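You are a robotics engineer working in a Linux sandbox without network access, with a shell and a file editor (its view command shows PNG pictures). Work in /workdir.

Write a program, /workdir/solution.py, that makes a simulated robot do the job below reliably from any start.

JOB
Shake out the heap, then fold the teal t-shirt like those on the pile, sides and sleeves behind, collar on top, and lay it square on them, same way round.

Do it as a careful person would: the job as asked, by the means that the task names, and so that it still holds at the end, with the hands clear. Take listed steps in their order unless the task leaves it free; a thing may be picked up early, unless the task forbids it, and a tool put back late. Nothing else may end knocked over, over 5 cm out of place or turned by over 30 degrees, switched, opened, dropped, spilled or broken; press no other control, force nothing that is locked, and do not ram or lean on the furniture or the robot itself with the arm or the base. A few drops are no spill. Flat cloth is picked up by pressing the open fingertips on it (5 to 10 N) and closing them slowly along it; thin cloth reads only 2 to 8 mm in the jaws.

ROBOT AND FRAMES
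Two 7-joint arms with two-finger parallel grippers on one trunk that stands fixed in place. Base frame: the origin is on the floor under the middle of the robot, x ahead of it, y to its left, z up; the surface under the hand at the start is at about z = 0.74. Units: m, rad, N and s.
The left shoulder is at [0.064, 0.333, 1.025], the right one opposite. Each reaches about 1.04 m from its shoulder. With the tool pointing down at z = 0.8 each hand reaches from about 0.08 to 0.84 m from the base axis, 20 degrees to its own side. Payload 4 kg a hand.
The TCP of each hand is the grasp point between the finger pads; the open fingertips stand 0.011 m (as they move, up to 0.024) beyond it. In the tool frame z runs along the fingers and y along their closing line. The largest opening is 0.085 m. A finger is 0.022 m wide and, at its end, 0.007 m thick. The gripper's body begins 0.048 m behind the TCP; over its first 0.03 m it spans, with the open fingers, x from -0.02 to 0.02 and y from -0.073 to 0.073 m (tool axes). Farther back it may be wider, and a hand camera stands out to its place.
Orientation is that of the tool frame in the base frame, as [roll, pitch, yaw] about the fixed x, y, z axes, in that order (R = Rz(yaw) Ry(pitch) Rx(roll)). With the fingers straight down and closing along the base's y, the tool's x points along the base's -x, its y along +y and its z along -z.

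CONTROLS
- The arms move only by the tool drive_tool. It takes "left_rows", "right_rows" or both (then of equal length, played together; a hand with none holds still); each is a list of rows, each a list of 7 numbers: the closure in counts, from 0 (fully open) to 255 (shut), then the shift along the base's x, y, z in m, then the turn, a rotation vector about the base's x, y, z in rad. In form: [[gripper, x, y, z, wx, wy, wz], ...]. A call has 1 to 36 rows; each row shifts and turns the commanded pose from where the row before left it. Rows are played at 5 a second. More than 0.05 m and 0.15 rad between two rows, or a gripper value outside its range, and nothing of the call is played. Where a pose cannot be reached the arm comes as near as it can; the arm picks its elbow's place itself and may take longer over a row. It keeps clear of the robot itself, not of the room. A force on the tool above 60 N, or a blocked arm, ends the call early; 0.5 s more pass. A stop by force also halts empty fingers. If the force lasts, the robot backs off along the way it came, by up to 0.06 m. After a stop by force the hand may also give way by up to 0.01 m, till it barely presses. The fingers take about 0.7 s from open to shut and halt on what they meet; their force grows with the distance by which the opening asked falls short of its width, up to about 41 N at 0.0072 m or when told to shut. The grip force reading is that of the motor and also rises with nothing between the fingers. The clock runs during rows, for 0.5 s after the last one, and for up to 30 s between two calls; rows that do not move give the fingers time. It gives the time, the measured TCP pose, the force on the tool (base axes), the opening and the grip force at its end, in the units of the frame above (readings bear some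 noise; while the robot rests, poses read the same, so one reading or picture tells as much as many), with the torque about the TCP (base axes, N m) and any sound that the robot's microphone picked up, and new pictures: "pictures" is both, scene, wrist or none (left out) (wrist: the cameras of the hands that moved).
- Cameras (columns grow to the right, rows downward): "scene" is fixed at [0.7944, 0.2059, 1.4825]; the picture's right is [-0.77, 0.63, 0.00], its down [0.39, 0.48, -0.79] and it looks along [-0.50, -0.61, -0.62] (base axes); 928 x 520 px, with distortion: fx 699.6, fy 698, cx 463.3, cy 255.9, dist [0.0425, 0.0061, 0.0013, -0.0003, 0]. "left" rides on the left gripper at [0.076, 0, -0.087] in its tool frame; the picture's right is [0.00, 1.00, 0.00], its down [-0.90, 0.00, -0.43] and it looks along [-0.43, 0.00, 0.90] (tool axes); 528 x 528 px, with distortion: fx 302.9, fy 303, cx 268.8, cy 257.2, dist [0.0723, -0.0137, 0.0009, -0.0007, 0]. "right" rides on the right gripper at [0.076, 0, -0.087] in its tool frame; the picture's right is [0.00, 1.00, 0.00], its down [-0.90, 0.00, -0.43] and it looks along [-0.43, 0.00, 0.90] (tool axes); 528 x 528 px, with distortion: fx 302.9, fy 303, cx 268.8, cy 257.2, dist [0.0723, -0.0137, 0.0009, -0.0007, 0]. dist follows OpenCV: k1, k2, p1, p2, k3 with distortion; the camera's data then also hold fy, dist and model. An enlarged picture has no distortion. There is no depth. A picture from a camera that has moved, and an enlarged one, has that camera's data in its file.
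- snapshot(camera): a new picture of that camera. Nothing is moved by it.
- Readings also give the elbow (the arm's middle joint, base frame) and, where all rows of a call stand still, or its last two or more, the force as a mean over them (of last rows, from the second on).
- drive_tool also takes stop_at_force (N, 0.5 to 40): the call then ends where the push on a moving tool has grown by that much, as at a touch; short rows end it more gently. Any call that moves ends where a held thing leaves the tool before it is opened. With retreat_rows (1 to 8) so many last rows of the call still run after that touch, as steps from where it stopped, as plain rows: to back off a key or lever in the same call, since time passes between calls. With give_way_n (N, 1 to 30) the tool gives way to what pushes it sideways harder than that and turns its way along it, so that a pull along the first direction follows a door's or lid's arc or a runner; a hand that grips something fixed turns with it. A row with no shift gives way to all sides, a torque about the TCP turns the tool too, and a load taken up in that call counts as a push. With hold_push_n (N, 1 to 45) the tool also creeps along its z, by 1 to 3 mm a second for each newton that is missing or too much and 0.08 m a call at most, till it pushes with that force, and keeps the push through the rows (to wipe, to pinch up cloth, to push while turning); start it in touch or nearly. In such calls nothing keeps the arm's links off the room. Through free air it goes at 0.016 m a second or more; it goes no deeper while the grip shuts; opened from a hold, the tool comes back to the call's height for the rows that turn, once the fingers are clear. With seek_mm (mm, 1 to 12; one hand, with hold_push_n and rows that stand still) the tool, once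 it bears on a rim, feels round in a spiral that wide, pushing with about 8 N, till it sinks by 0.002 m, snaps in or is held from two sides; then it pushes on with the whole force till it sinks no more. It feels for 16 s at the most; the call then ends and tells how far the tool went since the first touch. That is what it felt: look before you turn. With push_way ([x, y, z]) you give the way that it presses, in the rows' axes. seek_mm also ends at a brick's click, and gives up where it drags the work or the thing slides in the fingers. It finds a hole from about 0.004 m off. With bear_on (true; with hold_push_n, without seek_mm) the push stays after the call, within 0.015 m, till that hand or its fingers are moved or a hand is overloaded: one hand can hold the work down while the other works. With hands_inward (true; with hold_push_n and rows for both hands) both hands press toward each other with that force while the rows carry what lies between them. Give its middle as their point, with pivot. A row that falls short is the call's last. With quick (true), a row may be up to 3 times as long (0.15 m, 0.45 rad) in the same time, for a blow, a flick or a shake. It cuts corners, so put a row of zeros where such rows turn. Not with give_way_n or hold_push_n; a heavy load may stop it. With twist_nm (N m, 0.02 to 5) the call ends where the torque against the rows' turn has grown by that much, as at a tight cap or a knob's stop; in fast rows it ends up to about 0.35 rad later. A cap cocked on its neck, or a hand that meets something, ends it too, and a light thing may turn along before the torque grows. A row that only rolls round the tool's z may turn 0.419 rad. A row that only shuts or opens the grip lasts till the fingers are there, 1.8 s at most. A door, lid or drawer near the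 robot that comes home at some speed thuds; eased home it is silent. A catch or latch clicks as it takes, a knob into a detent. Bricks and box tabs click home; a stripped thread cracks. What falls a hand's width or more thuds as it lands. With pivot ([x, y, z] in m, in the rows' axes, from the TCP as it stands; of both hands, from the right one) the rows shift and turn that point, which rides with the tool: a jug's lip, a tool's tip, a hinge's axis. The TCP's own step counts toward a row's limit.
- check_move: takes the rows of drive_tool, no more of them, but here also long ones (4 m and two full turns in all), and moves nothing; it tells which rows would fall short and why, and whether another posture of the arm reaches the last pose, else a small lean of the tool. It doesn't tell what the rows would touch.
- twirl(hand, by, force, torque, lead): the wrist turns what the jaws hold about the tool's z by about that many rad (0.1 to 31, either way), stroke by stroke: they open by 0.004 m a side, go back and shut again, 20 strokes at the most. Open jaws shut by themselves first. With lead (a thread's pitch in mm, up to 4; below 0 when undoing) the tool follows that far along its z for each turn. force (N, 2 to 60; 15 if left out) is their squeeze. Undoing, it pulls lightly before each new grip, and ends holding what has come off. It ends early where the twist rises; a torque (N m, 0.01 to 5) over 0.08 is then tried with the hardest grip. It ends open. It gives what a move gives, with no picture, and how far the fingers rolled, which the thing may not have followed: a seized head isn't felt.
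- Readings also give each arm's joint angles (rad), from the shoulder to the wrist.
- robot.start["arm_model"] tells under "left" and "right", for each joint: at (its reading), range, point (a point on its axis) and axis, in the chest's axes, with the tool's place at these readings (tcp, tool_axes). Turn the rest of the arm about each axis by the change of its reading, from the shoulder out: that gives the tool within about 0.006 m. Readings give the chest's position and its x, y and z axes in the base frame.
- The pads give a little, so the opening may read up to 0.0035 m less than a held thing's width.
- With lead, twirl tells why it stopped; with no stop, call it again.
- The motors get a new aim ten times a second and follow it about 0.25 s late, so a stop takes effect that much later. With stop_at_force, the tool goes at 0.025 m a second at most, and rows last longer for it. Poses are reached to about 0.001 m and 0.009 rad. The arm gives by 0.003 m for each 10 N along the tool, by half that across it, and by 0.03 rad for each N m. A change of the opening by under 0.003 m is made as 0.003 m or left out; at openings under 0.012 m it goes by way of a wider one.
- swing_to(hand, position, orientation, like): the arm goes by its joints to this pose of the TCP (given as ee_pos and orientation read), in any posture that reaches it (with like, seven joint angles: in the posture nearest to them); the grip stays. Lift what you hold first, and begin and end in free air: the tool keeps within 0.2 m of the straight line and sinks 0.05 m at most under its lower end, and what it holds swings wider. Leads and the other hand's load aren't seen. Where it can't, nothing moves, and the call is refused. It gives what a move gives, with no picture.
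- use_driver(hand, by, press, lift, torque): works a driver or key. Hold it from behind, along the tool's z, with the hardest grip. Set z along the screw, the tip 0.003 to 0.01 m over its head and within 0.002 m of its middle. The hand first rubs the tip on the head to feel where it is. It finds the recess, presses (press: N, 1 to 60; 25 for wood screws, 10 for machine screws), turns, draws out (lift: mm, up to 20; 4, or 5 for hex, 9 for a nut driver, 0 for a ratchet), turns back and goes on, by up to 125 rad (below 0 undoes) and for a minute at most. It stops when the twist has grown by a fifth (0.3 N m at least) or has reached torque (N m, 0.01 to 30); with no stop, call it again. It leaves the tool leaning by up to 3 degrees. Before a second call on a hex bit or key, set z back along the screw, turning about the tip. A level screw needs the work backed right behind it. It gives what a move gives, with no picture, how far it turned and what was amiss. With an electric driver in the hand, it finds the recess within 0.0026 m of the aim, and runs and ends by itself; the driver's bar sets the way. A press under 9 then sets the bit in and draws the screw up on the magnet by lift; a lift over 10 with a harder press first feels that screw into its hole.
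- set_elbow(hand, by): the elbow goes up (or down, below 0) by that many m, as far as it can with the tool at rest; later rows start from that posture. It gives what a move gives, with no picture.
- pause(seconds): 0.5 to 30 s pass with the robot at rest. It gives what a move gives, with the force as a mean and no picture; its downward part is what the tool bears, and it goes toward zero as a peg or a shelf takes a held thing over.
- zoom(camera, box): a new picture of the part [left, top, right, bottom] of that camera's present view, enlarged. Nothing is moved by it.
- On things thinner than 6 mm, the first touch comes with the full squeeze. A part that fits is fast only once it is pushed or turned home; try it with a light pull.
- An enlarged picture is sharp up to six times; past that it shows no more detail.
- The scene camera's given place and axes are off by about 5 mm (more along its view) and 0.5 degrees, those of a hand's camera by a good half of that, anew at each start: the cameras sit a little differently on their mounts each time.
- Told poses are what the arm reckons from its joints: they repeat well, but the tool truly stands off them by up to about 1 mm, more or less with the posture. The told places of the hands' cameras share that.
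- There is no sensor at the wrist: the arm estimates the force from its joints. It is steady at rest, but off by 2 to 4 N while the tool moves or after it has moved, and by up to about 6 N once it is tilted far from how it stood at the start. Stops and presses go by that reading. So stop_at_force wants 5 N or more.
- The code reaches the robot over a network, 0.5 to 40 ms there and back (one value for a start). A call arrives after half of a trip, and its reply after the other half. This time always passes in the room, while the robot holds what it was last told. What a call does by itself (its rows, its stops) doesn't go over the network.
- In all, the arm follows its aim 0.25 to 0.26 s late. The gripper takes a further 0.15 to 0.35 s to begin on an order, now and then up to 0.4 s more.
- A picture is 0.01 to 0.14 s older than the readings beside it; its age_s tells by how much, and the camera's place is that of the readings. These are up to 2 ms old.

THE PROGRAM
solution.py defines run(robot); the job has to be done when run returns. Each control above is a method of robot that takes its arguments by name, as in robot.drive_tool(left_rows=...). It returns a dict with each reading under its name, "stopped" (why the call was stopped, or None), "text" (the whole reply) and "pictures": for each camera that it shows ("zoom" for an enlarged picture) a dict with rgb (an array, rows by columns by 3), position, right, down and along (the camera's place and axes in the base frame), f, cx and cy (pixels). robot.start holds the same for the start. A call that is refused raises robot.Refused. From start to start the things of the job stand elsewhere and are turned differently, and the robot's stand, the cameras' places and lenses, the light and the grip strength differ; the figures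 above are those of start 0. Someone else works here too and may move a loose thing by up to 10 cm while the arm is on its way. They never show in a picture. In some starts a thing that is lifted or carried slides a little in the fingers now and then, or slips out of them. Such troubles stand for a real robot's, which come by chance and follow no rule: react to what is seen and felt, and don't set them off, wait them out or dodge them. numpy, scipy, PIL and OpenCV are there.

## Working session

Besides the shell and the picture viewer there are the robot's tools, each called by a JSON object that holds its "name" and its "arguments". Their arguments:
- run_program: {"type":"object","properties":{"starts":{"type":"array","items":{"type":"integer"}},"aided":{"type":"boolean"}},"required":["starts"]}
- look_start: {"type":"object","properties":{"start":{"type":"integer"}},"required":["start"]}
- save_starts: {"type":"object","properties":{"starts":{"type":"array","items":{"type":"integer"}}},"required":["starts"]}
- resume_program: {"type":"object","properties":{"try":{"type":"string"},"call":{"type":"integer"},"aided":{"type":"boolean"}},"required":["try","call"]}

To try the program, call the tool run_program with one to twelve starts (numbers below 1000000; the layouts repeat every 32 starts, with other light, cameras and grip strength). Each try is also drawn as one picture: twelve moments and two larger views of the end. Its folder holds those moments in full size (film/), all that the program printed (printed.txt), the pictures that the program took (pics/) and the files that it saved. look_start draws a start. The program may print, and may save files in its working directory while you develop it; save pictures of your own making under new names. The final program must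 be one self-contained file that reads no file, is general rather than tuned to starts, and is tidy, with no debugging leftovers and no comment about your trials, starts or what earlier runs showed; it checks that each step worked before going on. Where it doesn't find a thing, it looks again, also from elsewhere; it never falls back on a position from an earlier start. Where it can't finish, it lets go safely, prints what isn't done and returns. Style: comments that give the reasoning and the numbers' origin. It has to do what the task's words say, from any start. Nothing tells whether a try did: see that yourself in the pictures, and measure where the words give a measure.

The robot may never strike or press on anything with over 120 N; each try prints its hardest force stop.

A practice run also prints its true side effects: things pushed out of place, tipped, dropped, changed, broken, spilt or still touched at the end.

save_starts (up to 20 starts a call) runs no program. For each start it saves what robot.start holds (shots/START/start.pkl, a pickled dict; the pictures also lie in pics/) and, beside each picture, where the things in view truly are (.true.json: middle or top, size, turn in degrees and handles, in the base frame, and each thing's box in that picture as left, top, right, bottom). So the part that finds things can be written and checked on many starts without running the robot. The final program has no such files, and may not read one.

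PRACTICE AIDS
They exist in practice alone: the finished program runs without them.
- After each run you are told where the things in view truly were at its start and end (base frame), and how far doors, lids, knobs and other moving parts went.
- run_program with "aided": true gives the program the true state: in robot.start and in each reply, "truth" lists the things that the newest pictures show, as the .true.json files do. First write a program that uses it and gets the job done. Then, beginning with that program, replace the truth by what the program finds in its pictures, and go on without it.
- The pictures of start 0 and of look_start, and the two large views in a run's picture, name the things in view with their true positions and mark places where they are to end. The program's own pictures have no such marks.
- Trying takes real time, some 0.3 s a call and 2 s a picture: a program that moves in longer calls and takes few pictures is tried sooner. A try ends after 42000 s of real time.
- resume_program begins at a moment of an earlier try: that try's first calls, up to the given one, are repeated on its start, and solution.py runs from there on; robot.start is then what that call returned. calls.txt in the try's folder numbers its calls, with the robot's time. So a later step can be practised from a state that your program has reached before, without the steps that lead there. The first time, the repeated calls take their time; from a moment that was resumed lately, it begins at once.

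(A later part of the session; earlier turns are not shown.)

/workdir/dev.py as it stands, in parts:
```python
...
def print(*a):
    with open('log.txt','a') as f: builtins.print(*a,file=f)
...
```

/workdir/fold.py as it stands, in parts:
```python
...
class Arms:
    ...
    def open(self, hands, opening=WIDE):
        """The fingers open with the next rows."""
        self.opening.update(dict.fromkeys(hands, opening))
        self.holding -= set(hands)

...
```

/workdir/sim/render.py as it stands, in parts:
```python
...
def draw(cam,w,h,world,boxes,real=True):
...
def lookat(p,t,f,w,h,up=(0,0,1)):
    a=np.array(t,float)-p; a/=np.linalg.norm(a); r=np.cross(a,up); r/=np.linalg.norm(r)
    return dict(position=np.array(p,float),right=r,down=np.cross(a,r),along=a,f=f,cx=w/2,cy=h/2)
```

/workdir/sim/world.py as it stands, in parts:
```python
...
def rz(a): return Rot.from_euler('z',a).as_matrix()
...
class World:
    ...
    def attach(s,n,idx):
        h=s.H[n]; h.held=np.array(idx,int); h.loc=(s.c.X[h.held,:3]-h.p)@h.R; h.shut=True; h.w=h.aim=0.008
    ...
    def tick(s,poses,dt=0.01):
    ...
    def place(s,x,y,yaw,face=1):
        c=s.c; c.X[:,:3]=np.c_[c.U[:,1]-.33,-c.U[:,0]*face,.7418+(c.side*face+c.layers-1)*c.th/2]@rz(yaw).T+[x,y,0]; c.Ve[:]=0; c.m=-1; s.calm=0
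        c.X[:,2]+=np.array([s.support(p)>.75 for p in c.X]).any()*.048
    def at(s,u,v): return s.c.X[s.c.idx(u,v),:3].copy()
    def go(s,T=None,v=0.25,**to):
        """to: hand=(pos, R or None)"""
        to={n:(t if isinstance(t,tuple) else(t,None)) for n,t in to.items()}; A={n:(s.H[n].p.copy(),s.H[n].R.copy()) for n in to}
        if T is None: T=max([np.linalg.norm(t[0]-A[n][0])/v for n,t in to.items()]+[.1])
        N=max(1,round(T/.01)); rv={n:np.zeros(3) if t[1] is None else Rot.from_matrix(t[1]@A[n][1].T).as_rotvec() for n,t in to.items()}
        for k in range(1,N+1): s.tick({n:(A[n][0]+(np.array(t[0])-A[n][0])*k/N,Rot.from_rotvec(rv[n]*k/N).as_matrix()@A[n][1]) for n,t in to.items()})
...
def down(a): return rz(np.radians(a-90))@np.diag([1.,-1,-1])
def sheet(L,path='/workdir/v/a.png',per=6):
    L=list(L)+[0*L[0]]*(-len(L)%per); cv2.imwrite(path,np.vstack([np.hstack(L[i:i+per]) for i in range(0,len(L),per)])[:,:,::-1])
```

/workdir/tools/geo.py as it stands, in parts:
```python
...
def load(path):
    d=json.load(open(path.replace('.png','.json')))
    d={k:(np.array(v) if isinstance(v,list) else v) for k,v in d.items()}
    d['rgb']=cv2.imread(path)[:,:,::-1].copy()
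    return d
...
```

View /workdir/v/a.png

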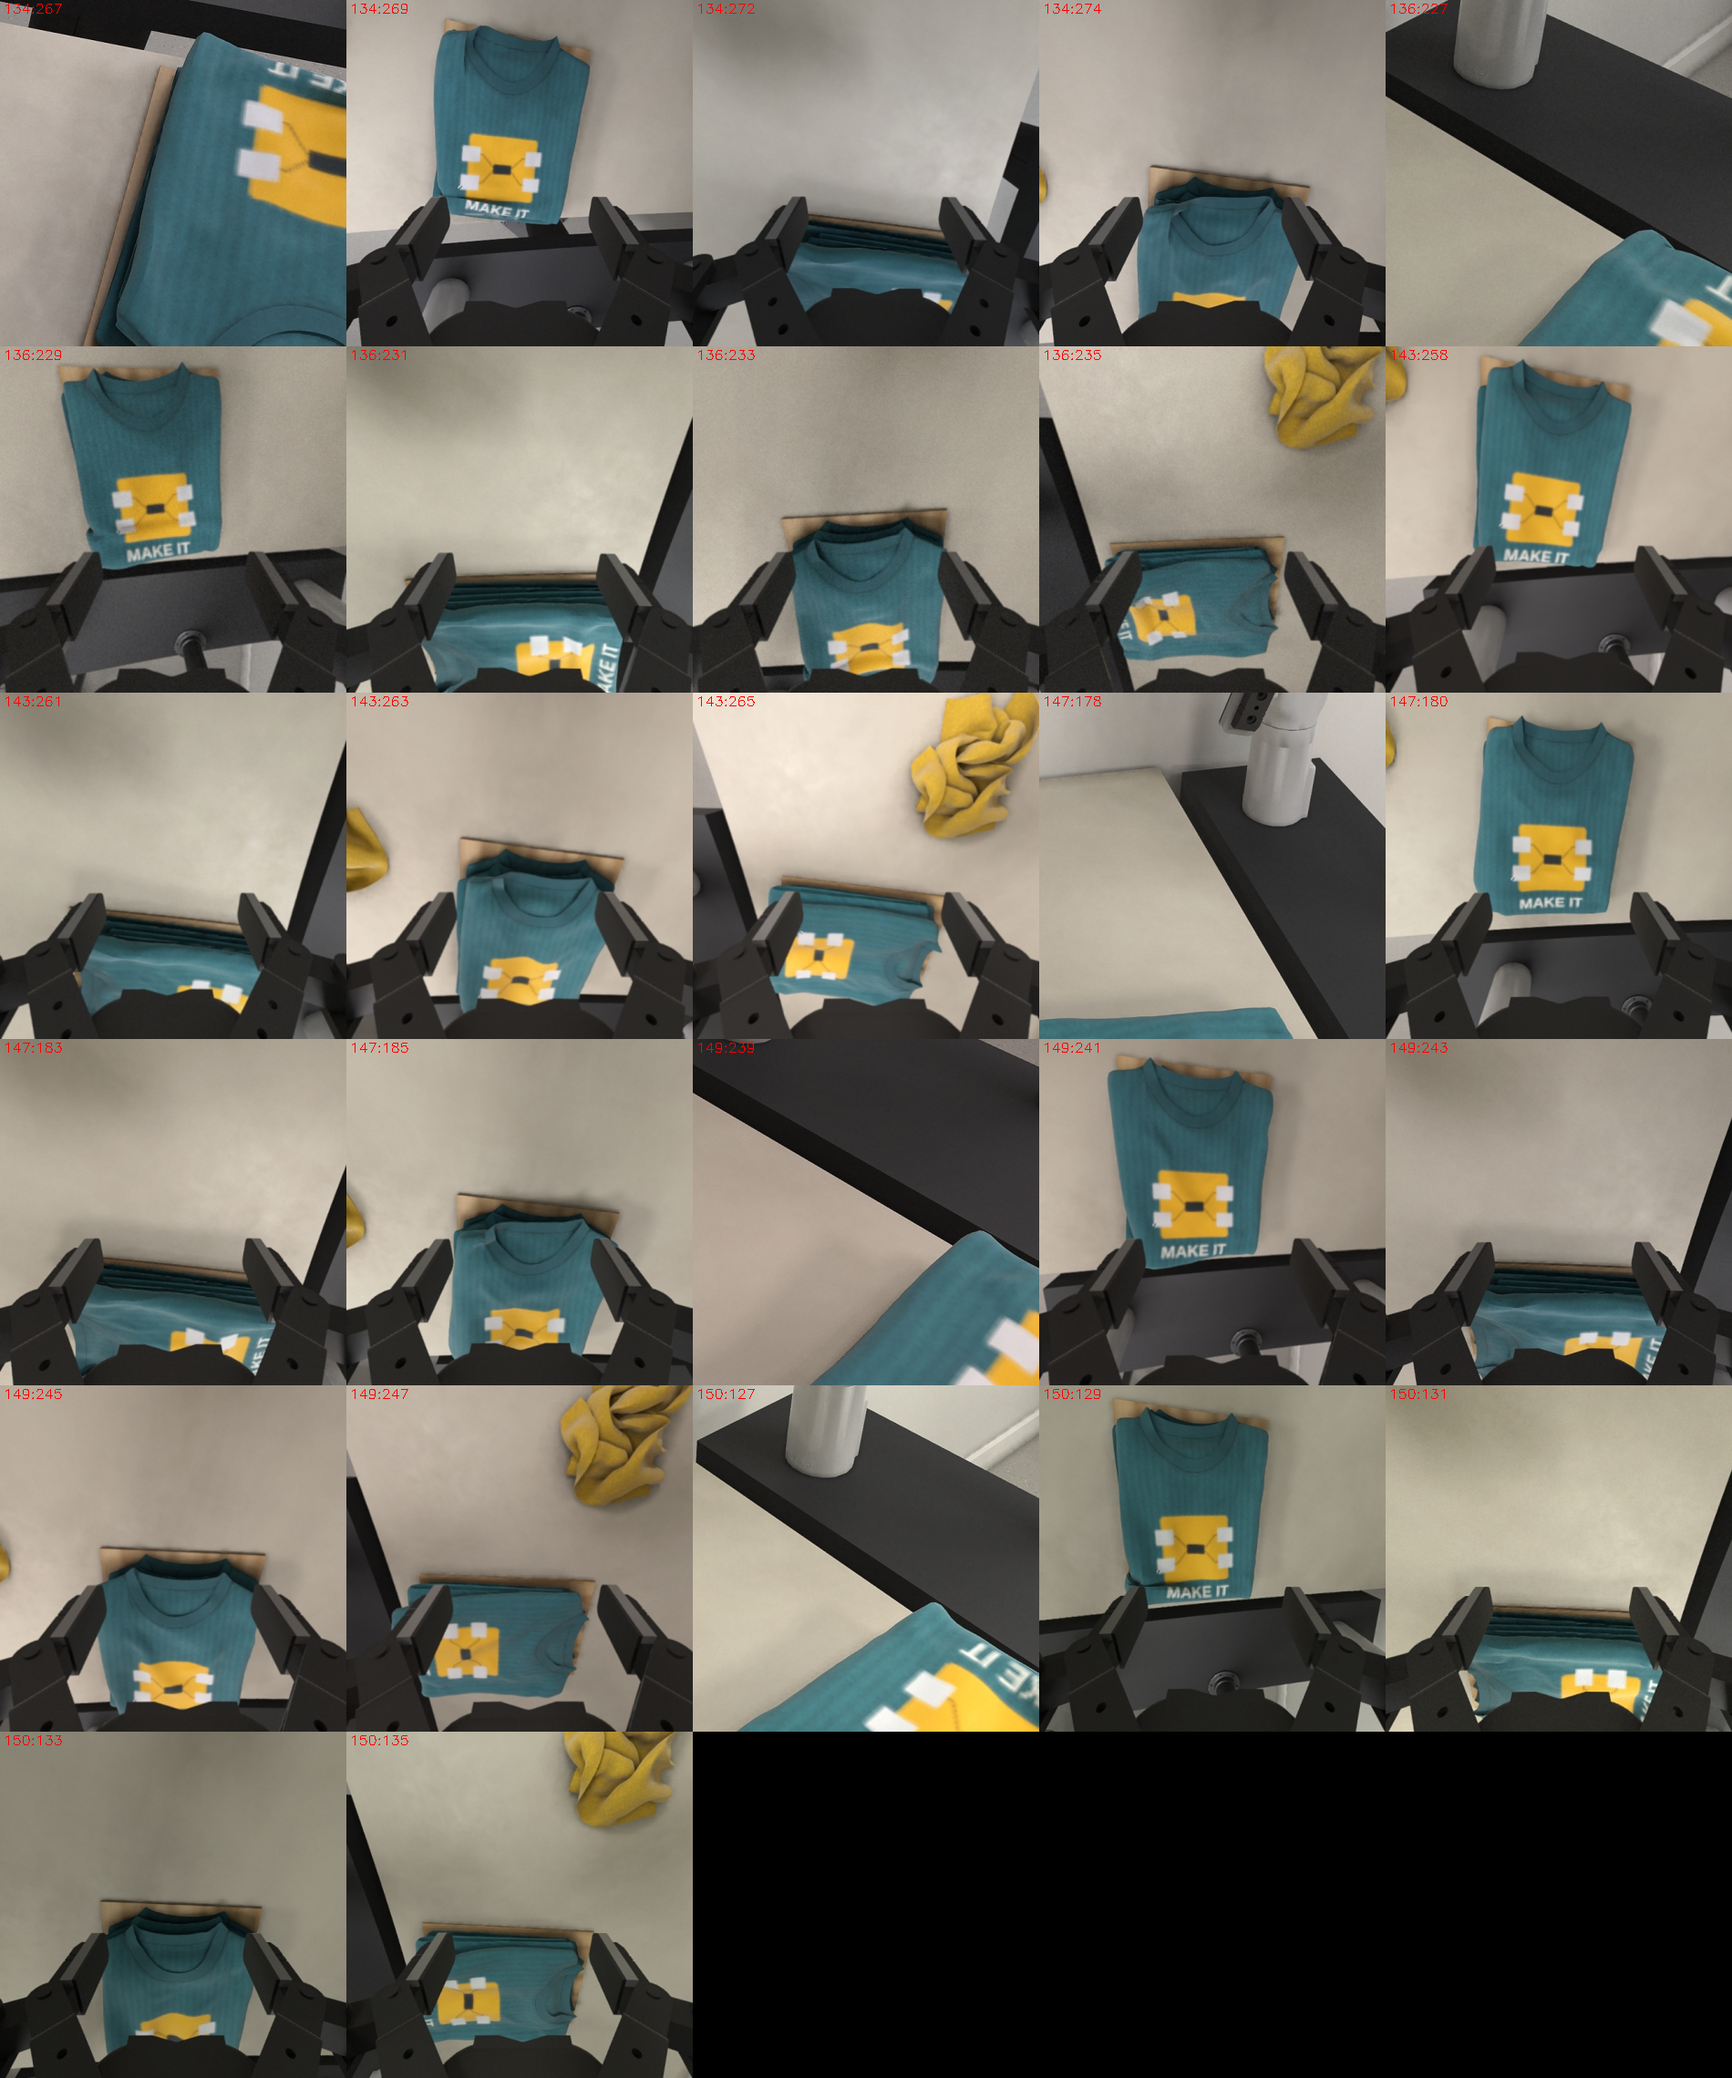

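```bash
cd /workdir/sim; cat > tr0.py <<'E'
# hanging states for the trail study
from world import *
from multiprocessing import Pool
A=np.array
HOLD={'S':(-.352,.485),'H':(.222,.008),'N':(.05,.56)}
def job(a):
    kind,c,layers,seed=a; rng=np.random.default_rng(seed)
    w=World(wall=-5,near=3,pile=(9,9,0),c=c,layers=layers,h=.0115 if layers==1 else .013,mu=.9,mus=.7); w.c.lo[:2]=[-9,-9]; w.c.hi[0]=9
    w.place(0,0,0,rng.choice([-1,1])); w.go(.2); p=w.at(*HOLD[kind]); H=w.H['right']; w.H['left'].p=A([0,0,9.])
    H.R=down(rng.uniform(0,360)); H.p=p+[0,0,.02]; w.attach('right',np.where(np.linalg.norm(w.c.U-HOLD[kind],axis=1)<.016)[0])
    d=rng.normal(0,.2,2); w.go(right=np.r_[p[:2]*.5+d,1.15],v=.45)
    R=Rot.from_rotvec(np.radians(65)*A([0,-1,0])).as_matrix()@H.R
    w.go(right=(A([0,0,1.66]),R),v=.45)
    for z in(1.56,1.66,1.56,1.66): w.go(.3,right=A([0,0,z]))
    w.go(2.0); X=w.c.X[:,:3]; hp=X[H.held].mean(0)
    print(a,[(n,(w.at(*q)-hp).round(2).tolist()) for n,q in dict(H0=(-.23,0),H1=(.23,0),S0=(.36,.49),S1=(-.36,.49),N=(0,.641)).items()],flush=True)
    pickle.dump((a,X.copy(),H.p,H.R,H.held),open('/tmp/hang_%s_%s_%d_%d.pkl'%a,'wb'))
    return render.draw(render.lookat([1.6,0,1.5],[0,0,1.2],420,250,330),250,330,w,[],False)
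if __name__=='__main__':
    J=[(k,c,1,s) for k in 'SH' for s,c in enumerate((.018,.022,.026,.022))]+[(k,.022,2,s) for k in 'SH' for s in (4,5)]
    with Pool(2) as p: sheet(p.map(job,J,1),per=6)
E
time timeout 570 python tr0.py
```

```text
('S', 0.022, 1, 1) [('H0', [-0.06, 0.0, -0.54]), ('H1', [-0.02, -0.04, -0.78]), ('S0', [0.09, -0.04, -0.7]), ('S1', [0.0, -0.01, 0.0]), ('N', [-0.08, 0.01, -0.36])]
('S', 0.018, 1, 0) [('H0', [0.01, 0.09, -0.54]), ('H1', [-0.01, 0.01, -0.78]), ('S0', [0.04, -0.05, -0.71]), ('S1', [0.0, 0.01, 0.0]), ('N', [-0.02, 0.05, -0.37])]
('S', 0.022, 1, 3) [('H0', [0.03, 0.06, -0.54]), ('H1', [-0.01, 0.03, -0.78]), ('S0', [0.07, -0.08, -0.7]), ('S1', [0.0, 0.01, 0.0]), ('N', [-0.02, 0.06, -0.37])]
('S', 0.026, 1, 2) [('H0', [-0.01, -0.08, -0.54]), ('H1', [-0.0, -0.04, -0.78]), ('S0', [0.09, 0.01, -0.7]), ('S1', [0.0, 0.01, 0.0]), ('N', [-0.05, -0.07, -0.36])]
('H', 0.018, 1, 0) [('H0', [0.07, 0.06, -0.43]), ('H1', [-0.0, -0.01, -0.01]), ('S0', [-0.03, -0.0, -0.54]), ('S1', [-0.01, -0.0, -0.77]), ('N', [0.02, -0.1, -0.66])]
('H', 0.022, 1, 1) [('H0', [0.09, -0.02, -0.43]), ('H1', [-0.0, 0.01, -0.01]), ('S0', [-0.03, -0.0, -0.54]), ('S1', [0.01, 0.03, -0.77]), ('N', [0.06, 0.06, -0.67])]
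('H', 0.022, 1, 3) [('H0', [0.01, 0.1, -0.43]), ('H1', [-0.0, -0.01, -0.01]), ('S0', [-0.03, -0.01, -0.53]), ('S1', [-0.02, 0.02, -0.77]), ('N', [0.03, -0.1, -0.66])]
('H', 0.026, 1, 2) [('H0', [0.09, 0.03, -0.43]), ('H1', [-0.0, -0.01, -0.01]), ('S0', [0.05, -0.02, -0.52]), ('S1', [-0.06, 0.05, -0.77]), ('N', [0.02, -0.09, -0.67])]
('S', 0.022, 2, 5) [('H0', [0.06, -0.08, -0.54]), ('H1', [-0.06, -0.01, -0.78]), ('S0', [0.02, 0.03, -0.71]), ('S1', [0.0, 0.01, 0.0]), ('N', [-0.09, -0.01, -0.36])]
('S', 0.022, 2, 4) [('H0', [0.08, -0.09, -0.53]), ('H1', [-0.08, -0.0, -0.78]), ('S0', [0.03, 0.05, -0.71]), ('S1', [0.0, 0.01, 0.0]), ('N', [-0.1, 0.02, -0.36])]
('H', 0.022, 2, 5) [('H0', [0.09, -0.06, -0.43]), ('H1', [-0.0, -0.01, -0.01]), ('S0', [0.03, -0.09, -0.54]), ('S1', [-0.0, 0.07, -0.77]), ('N', [-0.07, 0.04, -0.67])]
('H', 0.022, 2, 4) [('H0', [-0.04, -0.09, -0.43]), ('H1', [-0.0, -0.01, -0.01]), ('S0', [-0.02, -0.03, -0.54]), ('S1', [-0.05, 0.07, -0.77]), ('N', [0.1, 0.0, -0.67])]
real	0m55.871s
user	1m49.649s
sys	0m0.166s
```

View /workdir/v/a.png

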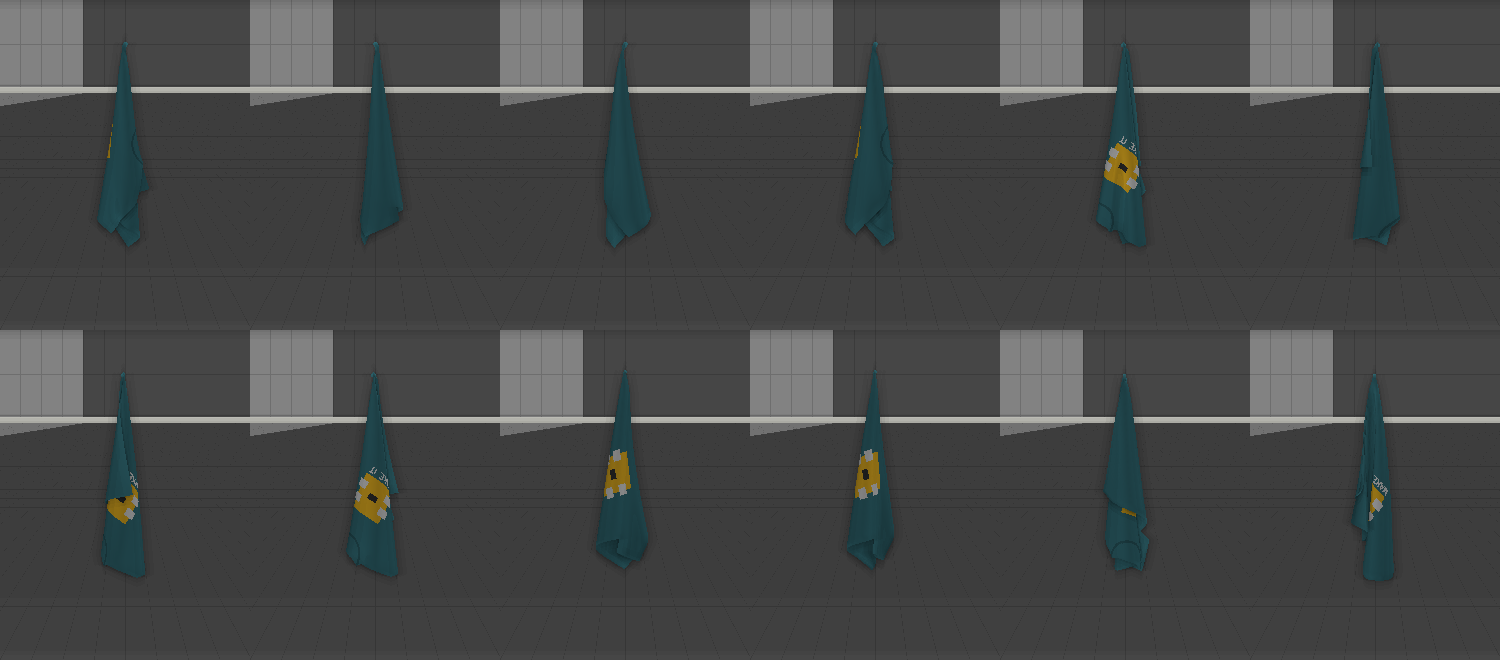

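```bash
cd /workdir/tools/t; cat > cone.py <<'E'
import sys,pickle,numpy as np,glob
from scipy.spatial.transform import Rotation as Rot
N=['H0','H1','S0','S1','N']
def tip(r,h): return np.array(r[h+'_ee_pos'])+Rot.from_euler('xyz',r[h+'_orientation']).apply([0,0,.022])
def tr(r):
    for t in r.get('truth',[]):
        if t['name']=='teal t-shirt' and 'own_corners' in t: return np.array(t['own_corners']+[t['neck']])
for d in sorted(glob.glob('/workdir/runs/'+sys.argv[1]+'_*')):
    L=pickle.load(open(d+'/log.pkl','rb'))
    for i,(n,k,r,w) in enumerate(L[:-1]):
        if r and 'shake<trail' in w and 'shake<' not in L[i+1][3]:
            h=[h for h in('left','right') if h+'_rows' in k][0]; T=tr(r)
            if T is None: continue
            p=tip(r,h); D=np.linalg.norm(T-p,axis=1); held=N[D.argmin()]
            if held!=sys.argv[2] or D.min()>.04: continue
            a=np.radians(27 if h=='left' else -44); M=np.array([[np.cos(a),np.sin(a)],[-np.sin(a),np.cos(a)]])
            print(f'{d[-3:]}#{i+1} {h[0]}',' '.join(f'{n}{(100*(M@(t-p)[:2])).round().astype(int).tolist()}'.ljust(14) for n,t in zip(N,T) if n!=held))
E
python cone.py 017 S1; python cone.py 017 H1
cd /workdir/sim; cat > tr1.py <<'E'
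# trail study: tr1.py kind variant...
from world import *
from multiprocessing import Pool
import glob
A=np.array
# a path is a list of calls; a call is a list of (along, across, drop, rows); drop is relative to 0.77
def legs(P,most,speed=.25,first=None):
    pts=[A([0,0,-.08])]
    for q in P:
        q=A(q,float); n=int(np.linalg.norm(q-pts[-1])/(.2*speed)+1); pts+=list(np.linspace(pts[-1],q,n+1)[1:])
    pts=pts[1:]; calls=[]
    if first: calls.append(pts[:first]); pts=pts[first:]
    k=int(np.ceil(len(pts)/most))
    while pts: m=int(np.ceil(len(pts)/k)); calls.append(pts[:m]); pts=pts[m:]; k-=1
    return calls
exec(open('trv.py').read())
def job(a):
    f,ang,name=a; (kind,c,layers,seed),X,hp,hR,held=pickle.load(open(f,'rb'))
    w=World(wall=-5,near=3,pile=(9,9,0),c=c,layers=layers,h=.0115 if layers==1 else .013,mu=.9,mus=.7); w.c.lo[:2]=[-9,-9]; w.c.hi[0]=9
    low=X[X[:,2].argmin()]; R=rz(np.radians(ang)-np.arctan2(low[1],low[0])); g=X[held].mean(0); H=w.H['right']; w.H['left'].p=A([0,0,9.])
    off=A([0,0,.74+.85]); w.c.X[:,:3]=(X-g)@R.T+off; H.p=R@(hp-g)+off; H.R=R@hR; w.attach('right',held); base=H.p-[0,0,.08]
    lag=[H.p.copy(),H.p.copy()]; cmd=H.p.copy()
    def run(T,to):
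        nonlocal cmd
        n=round(T/.01); a0=cmd.copy()
        for k in range(1,n+1):
            cmd=a0+(to-a0)*k/n; lag[0]+=(cmd-lag[0])*.12; lag[1]+=(lag[0]-lag[1])*.12; w.tick({'right':(lag[1].copy(),H.R)})
    for call in V[name]:
        for q in call: run(.2,base+q*[1,1,-1])
        run(.6,cmd.copy())
    X=w.c.X[:,:3]; U=w.c.U; way=A(WAY.get(name,(1,0)),float); way/=np.linalg.norm(way); tipi=np.argmin(X[:,:2]@way); tip=X[tipi,:2]
    arc=X[abs(np.linalg.norm(X[:,:2]-tip,axis=1)-.02)<.006,:2]; d=arc.mean(0)-tip; xy=tip+.01*d/np.linalg.norm(d)
    zone=(abs((X[:,:2]-xy)@way)<.014)&(abs((X[:,:2]-xy)@[-way[1],way[0]])<.02)&(X[:,2]<.78)
    goal=(.23,0) if kind=='S' else(-.36,.49); D=np.linalg.norm(U[zone]-goal,axis=1)
    if kind=='H': D=np.minimum(D,np.linalg.norm(U[zone]-(-.33,.44),axis=1))
    im=render.draw(render.lookat([tip[0]+.12,tip[1],2.7],[tip[0]+.12,tip[1],.74],1000,200,220,(1,0,0)),200,220,w,[],False) if PIC else None
    if PIC: cv2.putText(im,f'{ang} {D.max():.2f}',(3,12),0,.45,(255,255,0),1)
    return D.max(),np.linalg.norm(X[held].mean(0)[:2]-xy),xy,im
PIC=1
if __name__=='__main__':
    kind=sys.argv[1]; F=sorted(glob.glob(f'/tmp/hang_{kind}.pkl')); ims=[]; ANG=(0,45,90,135,180,225,270,315)
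    with Pool(2) as p:
        for name in sys.argv[2:]:
            print(name,[len(c) for c in V[name]]); n=0
            for f in F:
                R=p.map(job,[(f,a,name) for a in ANG],1); ims+=[r[3] for r in R]; n+=sum(r[0]<.05 for r in R)
                print('  ',f[10:-4],' '.join(f"{r[0]*100:3.0f}/{r[1]*100:2.0f}" for r in R),flush=True)
            print('  clean',n,'of',8*len(F))
    if PIC: sheet(ims[:64],per=8)
E
cat > trv.py <<'E'
P0=[(.02,0,-.03),(.2,0,.07),(.48,0,.32)]
V={'b17':legs(P0,5),'b16':legs(P0,8)}
WAY={}
E
time timeout 570 python tr1.py 'S_0.022_?_[145]' b17 b16
```

```text
132#190 r H0[4, 1]       H1[-4, 11]     S0[0, -5]      N[8, 0]       
132#242 r H0[3, 11]      H1[-2, 9]      S0[2, -8]      N[9, 1]       
133#40 r H0[1, -6]      H1[-8, -1]     S0[4, -4]      N[-7, -2]     
133#53 r H0[1, -5]      H1[-7, 1]      S0[3, -6]      N[-7, 1]      
134#181 r H0[5, 2]       H1[-3, 9]      S0[-5, -6]     N[8, -4]      
136#78 r H0[4, -9]      H1[-3, 7]      S0[-4, 0]      N[3, -5]      
136#144 r H0[2, -4]      H1[-6, 4]      S0[5, 5]       N[0, -9]      
140#75 r H0[-1, 7]      H1[5, -3]      S0[2, -7]      N[7, -1]      
140#142 r H0[3, -9]      H1[0, -2]      S0[7, 7]       N[9, -2]      
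140#209 r H0[-3, -2]     H1[-6, -4]     S0[-2, -4]     N[-8, 3]      
141#162 r H0[6, -7]      H1[-2, -4]     S0[-2, 7]      N[9, 3]       
141#214 r H0[7, 4]       H1[1, 2]       S0[3, -8]      N[4, 5]       
142#54 r H0[1, -4]      H1[-6, 1]      S0[3, 1]       N[3, 4]       
142#107 r H0[4, -2]      H1[-6, 4]      S0[5, -3]      N[1, 8]       
142#173 r H0[1, 8]       H1[6, 7]       S0[1, -6]      N[8, 5]       
142#240 r H0[-5, -9]     H1[0, -3]      S0[6, 5]       N[4, -6]      
143#118 r H0[8, -2]      H1[-9, 5]      S0[0, 0]       N[10, 2]      
143#171 r H0[1, 2]       H1[-9, -1]     S0[7, 0]       N[6, 7]       
145#47 r H0[0, -5]      H1[-3, 6]      S0[6, -4]      N[-6, -1]     
145#163 r H0[-5, -7]     H1[0, 6]       S0[-5, 2]      N[-2, -6]     
145#209 r H0[7, 9]       H1[-1, 0]      S0[1, 7]       N[7, -3]      
147#93 r H0[9, -4]      H1[-5, 5]      S0[-6, -4]     N[7, -4]      
147#256 r H0[2, -2]      H1[-1, 2]      S0[4, -1]      N[5, -3]      
149#89 r H0[6, 8]       H1[7, 4]       S0[-3, -9]     N[7, -1]      
149#156 r H0[-6, -5]     H1[2, 1]       S0[6, 8]       N[5, -6]      
150#43 r H0[8, 0]       H1[-3, 4]      S0[3, -2]      N[-6, -6]     
150#195 r H0[-3, -6]     H1[-1, 6]      S0[-2, -3]     N[5, -1]      
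150#212 r H0[-3, -6]     H1[-2, 7]      S0[-3, -2]     N[5, -2]      
133#29 l H0[7, 6]       S0[2, 3]       S1[-8, -1]     N[12, -7]     
133#135 l H0[5, 5]       S0[4, 0]       S1[8, -7]      N[-6, 6]      
133#231 r H0[-5, -3]     S0[5, -4]      S1[5, 7]       N[7, -1]      
133#244 r H0[6, -2]      S0[1, -7]      S1[6, 8]       N[6, 1]       
134#29 l H0[4, 2]       S0[-3, -5]     S1[-5, 4]      N[4, -4]      
134#135 l H0[-3, 6]      S0[-2, 3]      S1[9, 6]       N[-8, -5]     
136#30 l H0[6, -5]      S0[-5, 2]      S1[1, 4]       N[-4, -3]     
141#96 r H0[-7, -5]     S0[-1, 6]      S1[3, 7]       N[0, -7]      
145#36 l H0[3, 6]       S0[6, -4]      S1[-5, 0]      N[6, -4]      
145#131 l H0[6, 6]       S0[6, 0]       S1[10, 3]      N[-9, -2]     
147#29 l H0[6, 10]      S0[-2, 4]      S1[-7, -7]     N[5, 8]       
147#213 l H0[-3, 6]      S0[-2, 1]      S1[5, 4]       N[-5, -2]     
150#161 l H0[2, 8]       S0[0, 4]       S1[8, 1]       N[-7, 2]      
b17 [5, 5, 5]
   S_0.022_1_1   2/35  52/35   3/36   3/38   2/39   2/40   8/40  16/36
   S_0.022_2_4  47/34  41/35  13/39   3/42   3/42   8/41   3/39  52/35
   S_0.022_2_5  49/35  50/35   3/36   3/41   3/42   5/41   5/39   3/35
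  clean 12 of 24
b16 [8, 7]
   S_0.022_1_1   2/39   3/38   3/40   3/40   2/40   2/40   5/43   3/40
   S_0.022_2_4   3/36   3/38  12/42   3/43   3/43   3/42   3/39   3/37
   S_0.022_2_5   3/37  12/38   3/40   3/43   3/43   5/42   4/40   3/38
  clean 21 of 24
real	3m19.477s
user	6m26.664s
sys	0m0.394s
```

View /workdir/v/a.png

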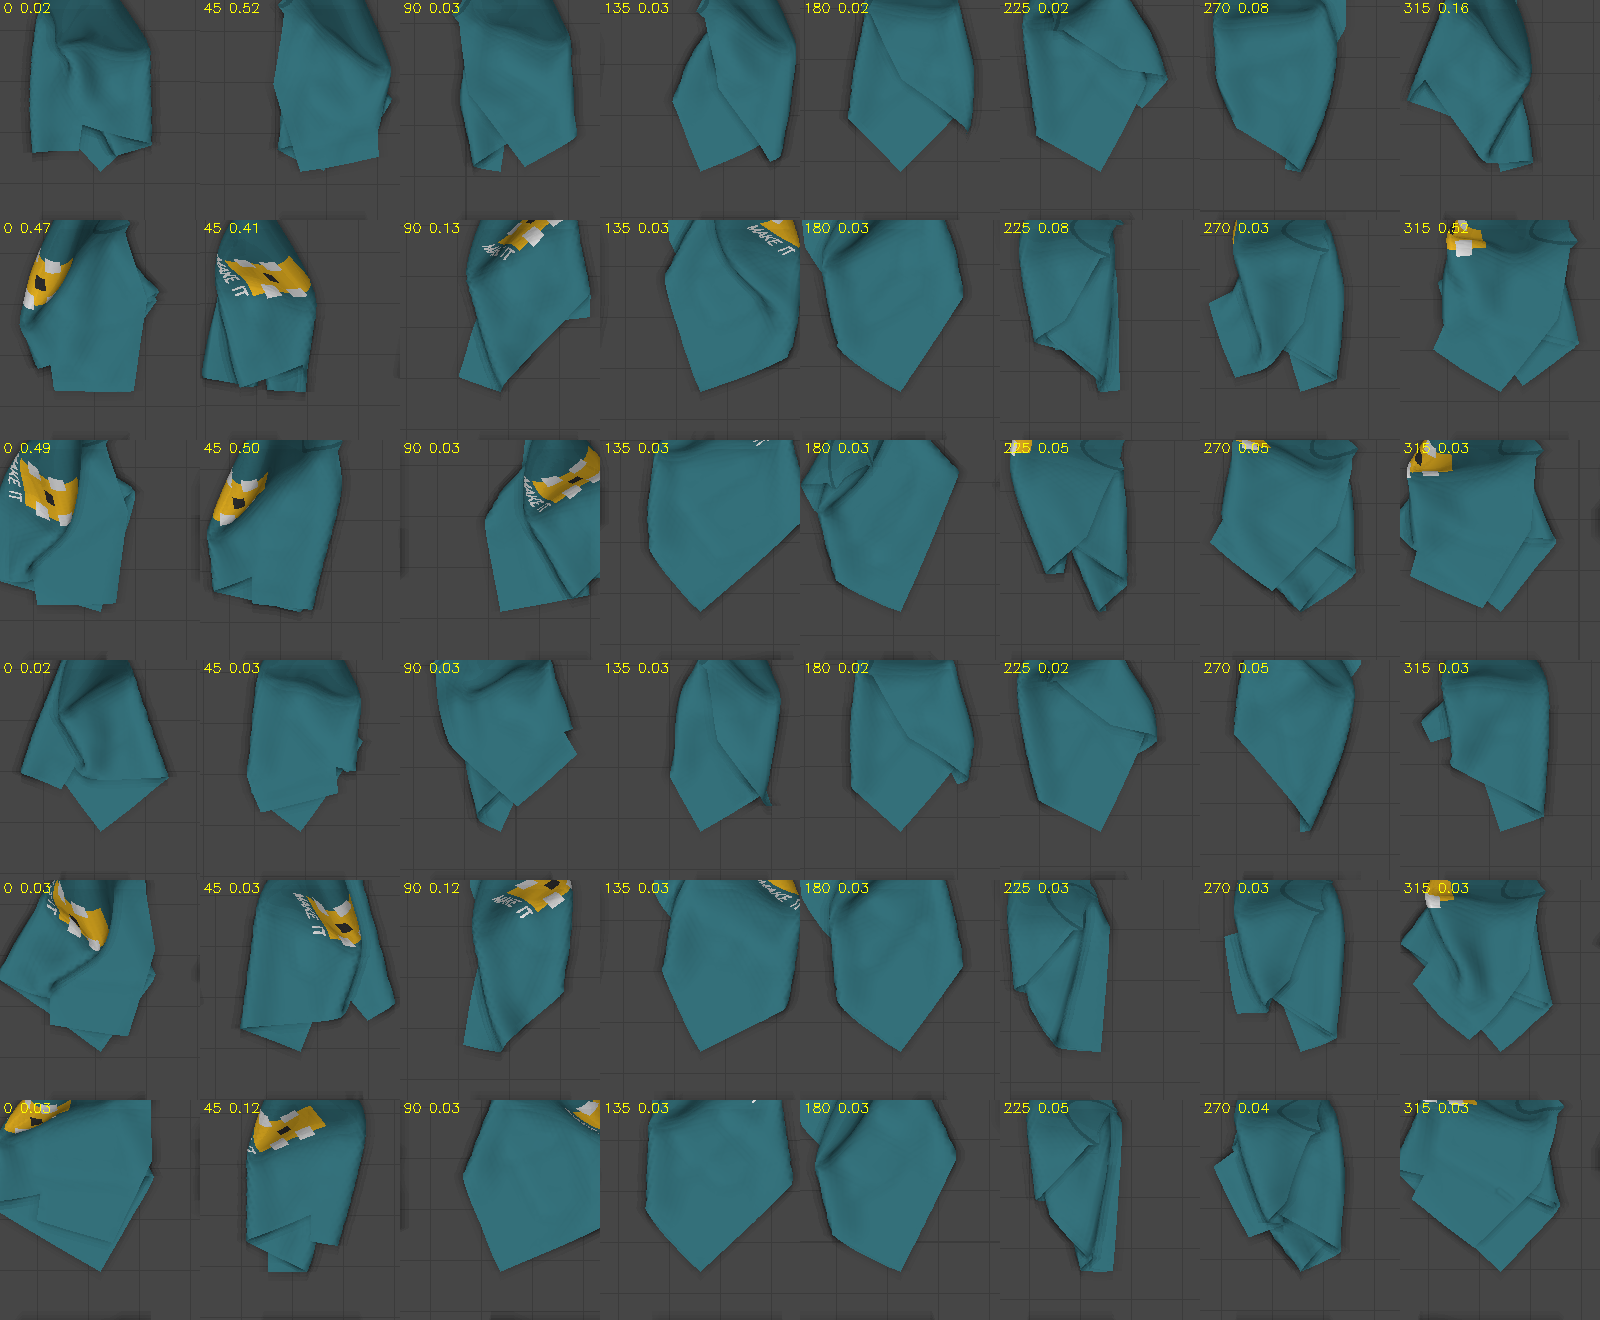

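```bash
cd /workdir/sim; python - <<'E'
s=open('tr1.py').read()
s=s.replace("""    off=A([0,0,.74+.85]);""","""    rng=np.random.default_rng(ang+seed*1000); dz=rng.uniform(-.02,.035); off=A([0,0,.74+.85+dz]);""")
s=s.replace("""    lag=[H.p.copy(),H.p.copy()]""","""    w.c.Ve[:,:2]=np.outer((g[2]-X[:,2])/.78,rng.normal(0,.07,2)); lag=[H.p.copy(),H.p.copy()]""")
s=s.replace("""    return D.max(),""","""    other=np.linalg.norm(U-goal,axis=1)>(.13 if kind=='S' else .2); out=(X[other,:2]@way).min()-xy@way
    return D.max(),out,""")
s=s.replace("r[3] for r in R]","r[4] for r in R]")
s=s.replace("""f"{r[0]*100:3.0f}/{r[1]*100:2.0f}" for r in R""","""f"{r[0]*100:3.0f}/{r[1]*100:2.0f}/{r[2]*100:2.0f}" for r in R""")
s=s.replace("n+=sum(r[0]<.05 for r in R)","n+=sum(r[0]<.055 for r in R); al+=R").replace("; n=0\n","; n=0; al=[]\n")
s=s.replace("print('  clean',n,'of',8*len(F))","print('  clean',n,'of',len(al),'out %.3f behind %.2f'%(np.mean([max(r[1],0)*(r[0]<.1) for r in al]),np.mean([r[2] for r in al])))")
s=s.replace("ANG=(0,45,90,135,180,225,270,315)","ANG=(0,40,90,180,270,320)").replace("per=8","per=6").replace("ims[:64]","ims[:36]").replace("PIC=1","PIC=0")
open('tr1.py','w').write(s)
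E
cat > trv.py <<'E'
P0=[(.02,0,-.03),(.2,0,.07),(.48,0,.32)]
V={'b17':legs(P0,5),'b16':legs(P0,8),
'f4':legs(P0,12,.4),
'f4s':legs([(.04,0,-.02),(.28,0,.1),(.48,0,.3)],12,.4),
'f5':legs([(.05,0,-.02),(.3,0,.1),(.48,0,.3)],12,.55),
'd25':legs([(.02,0,-.01),(.35,0,.1),(.48,0,.28)],9,.25,9),
'd35':legs([(.03,0,0),(.36,0,.1),(.48,0,.26)],12,.35),
'lin':legs([(.02,0,-.01),(.48,0,.26)],12,.35),
}
WAY={}
E
(timeout 1500 python tr1.py 'S_0.022_?_[145]' b16 f4 f4s f5 d25 d35 lin > /tmp/o1.txt 2>&1 &) ; sleep 520; cat /tmp/o1.txt
```

```text
b16 [8, 7]
   S_0.022_1_1   2/ 5/37  43/ 1/33   3/ 3/37   2/ 8/38   7/ 4/37   3/ 5/41
   S_0.022_2_4   3/ 2/35   3/ 3/39  12/ 1/41   3/ 7/42   3/ 5/37   3/ 1/36
   S_0.022_2_5   3/ 4/39   5/ 4/40   3/ 3/43   3/ 6/45   4/ 5/37   3/ 3/37
  clean 15 of 18 out 0.038 behind 0.39
f4 [9]
   S_0.022_1_1   2/ 7/41   2/ 4/37   3/ 3/39   2/ 8/41   5/ 8/40   3/ 7/45
   S_0.022_2_4   3/ 2/37   3/ 4/41  10/ 3/43   3/ 8/43   3/ 6/40   3/ 2/39
   S_0.022_2_5   3/ 3/41   8/ 2/43   3/ 1/44   3/ 6/46   4/ 6/40   3/ 2/39
  clean 16 of 18 out 0.043 behind 0.41
f4s [9]
   S_0.022_1_1   2/ 7/36   2/ 4/32   3/ 3/35   2/ 8/36   2/ 6/35   3/ 6/40
   S_0.022_2_4   3/ 2/33   3/ 3/37   7/ 3/39   3/ 8/39   3/ 5/36   3/ 2/35
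   S_0.022_2_5   3/ 4/37   3/ 2/38   3/ 2/41   3/ 5/42   5/ 6/36   3/ 3/35
  clean 17 of 18 out 0.044 behind 0.37
f5 [7]
   S_0.022_1_1   2/ 7/36   2/ 5/33   3/ 4/34   2/ 9/36   6/ 7/35   3/ 6/40
   S_0.022_2_4   3/ 3/33   3/ 4/36   7/ 4/40   3/ 8/38   3/ 6/36   3/ 2/34
   S_0.022_2_5   3/ 4/37   4/ 1/37   3/ 2/41   3/ 7/41   4/ 6/36   3/ 2/34
  clean 16 of 18 out 0.048 behind 0.36
d25 [9, 5]
   S_0.022_1_1   2/ 1/25  38/-1/23   3/ 2/26   2/ 8/27   9/ 2/25   2/ 3/30
   S_0.022_2_4   3/ 2/24   3/ 0/28   3/ 2/33   3/ 8/30   3/ 3/25   3/ 0/24
   S_0.022_2_5   3/ 4/28   3/ 7/33   3/ 6/34   3/ 5/34   5/ 4/25   3/ 4/25
  clean 16 of 18 out 0.034 behind 0.28
d35 [10]
   S_0.022_1_1   2/ 7/28   2/ 3/25   3/ 2/28   2/ 8/31  13/ 1/27   3/ 5/33
   S_0.022_2_4   3/ 3/27   3/ 3/31  10/ 1/33   3/ 8/33   3/ 5/28   3/ 1/27
   S_0.022_2_5   3/ 4/32   3/ 8/36   3/ 3/35   3/ 6/36   5/ 5/28   3/ 4/29
  clean 16 of 18 out 0.042 behind 0.30
lin [10]
   S_0.022_1_1   2/ 7/40   2/ 5/39   2/ 5/40   2/ 6/36   3/ 8/39   5/ 7/45
   S_0.022_2_4   4/ 4/37   3/ 4/43   3/ 5/44   3/ 9/41   3/ 5/39   3/ 3/39
   S_0.022_2_5   3/ 4/42   4/ 6/44   3/ 4/43   3/ 8/45   3/ 4/36   3/ 3/39
  clean 18 of 18 out 0.055 behind 0.41
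```

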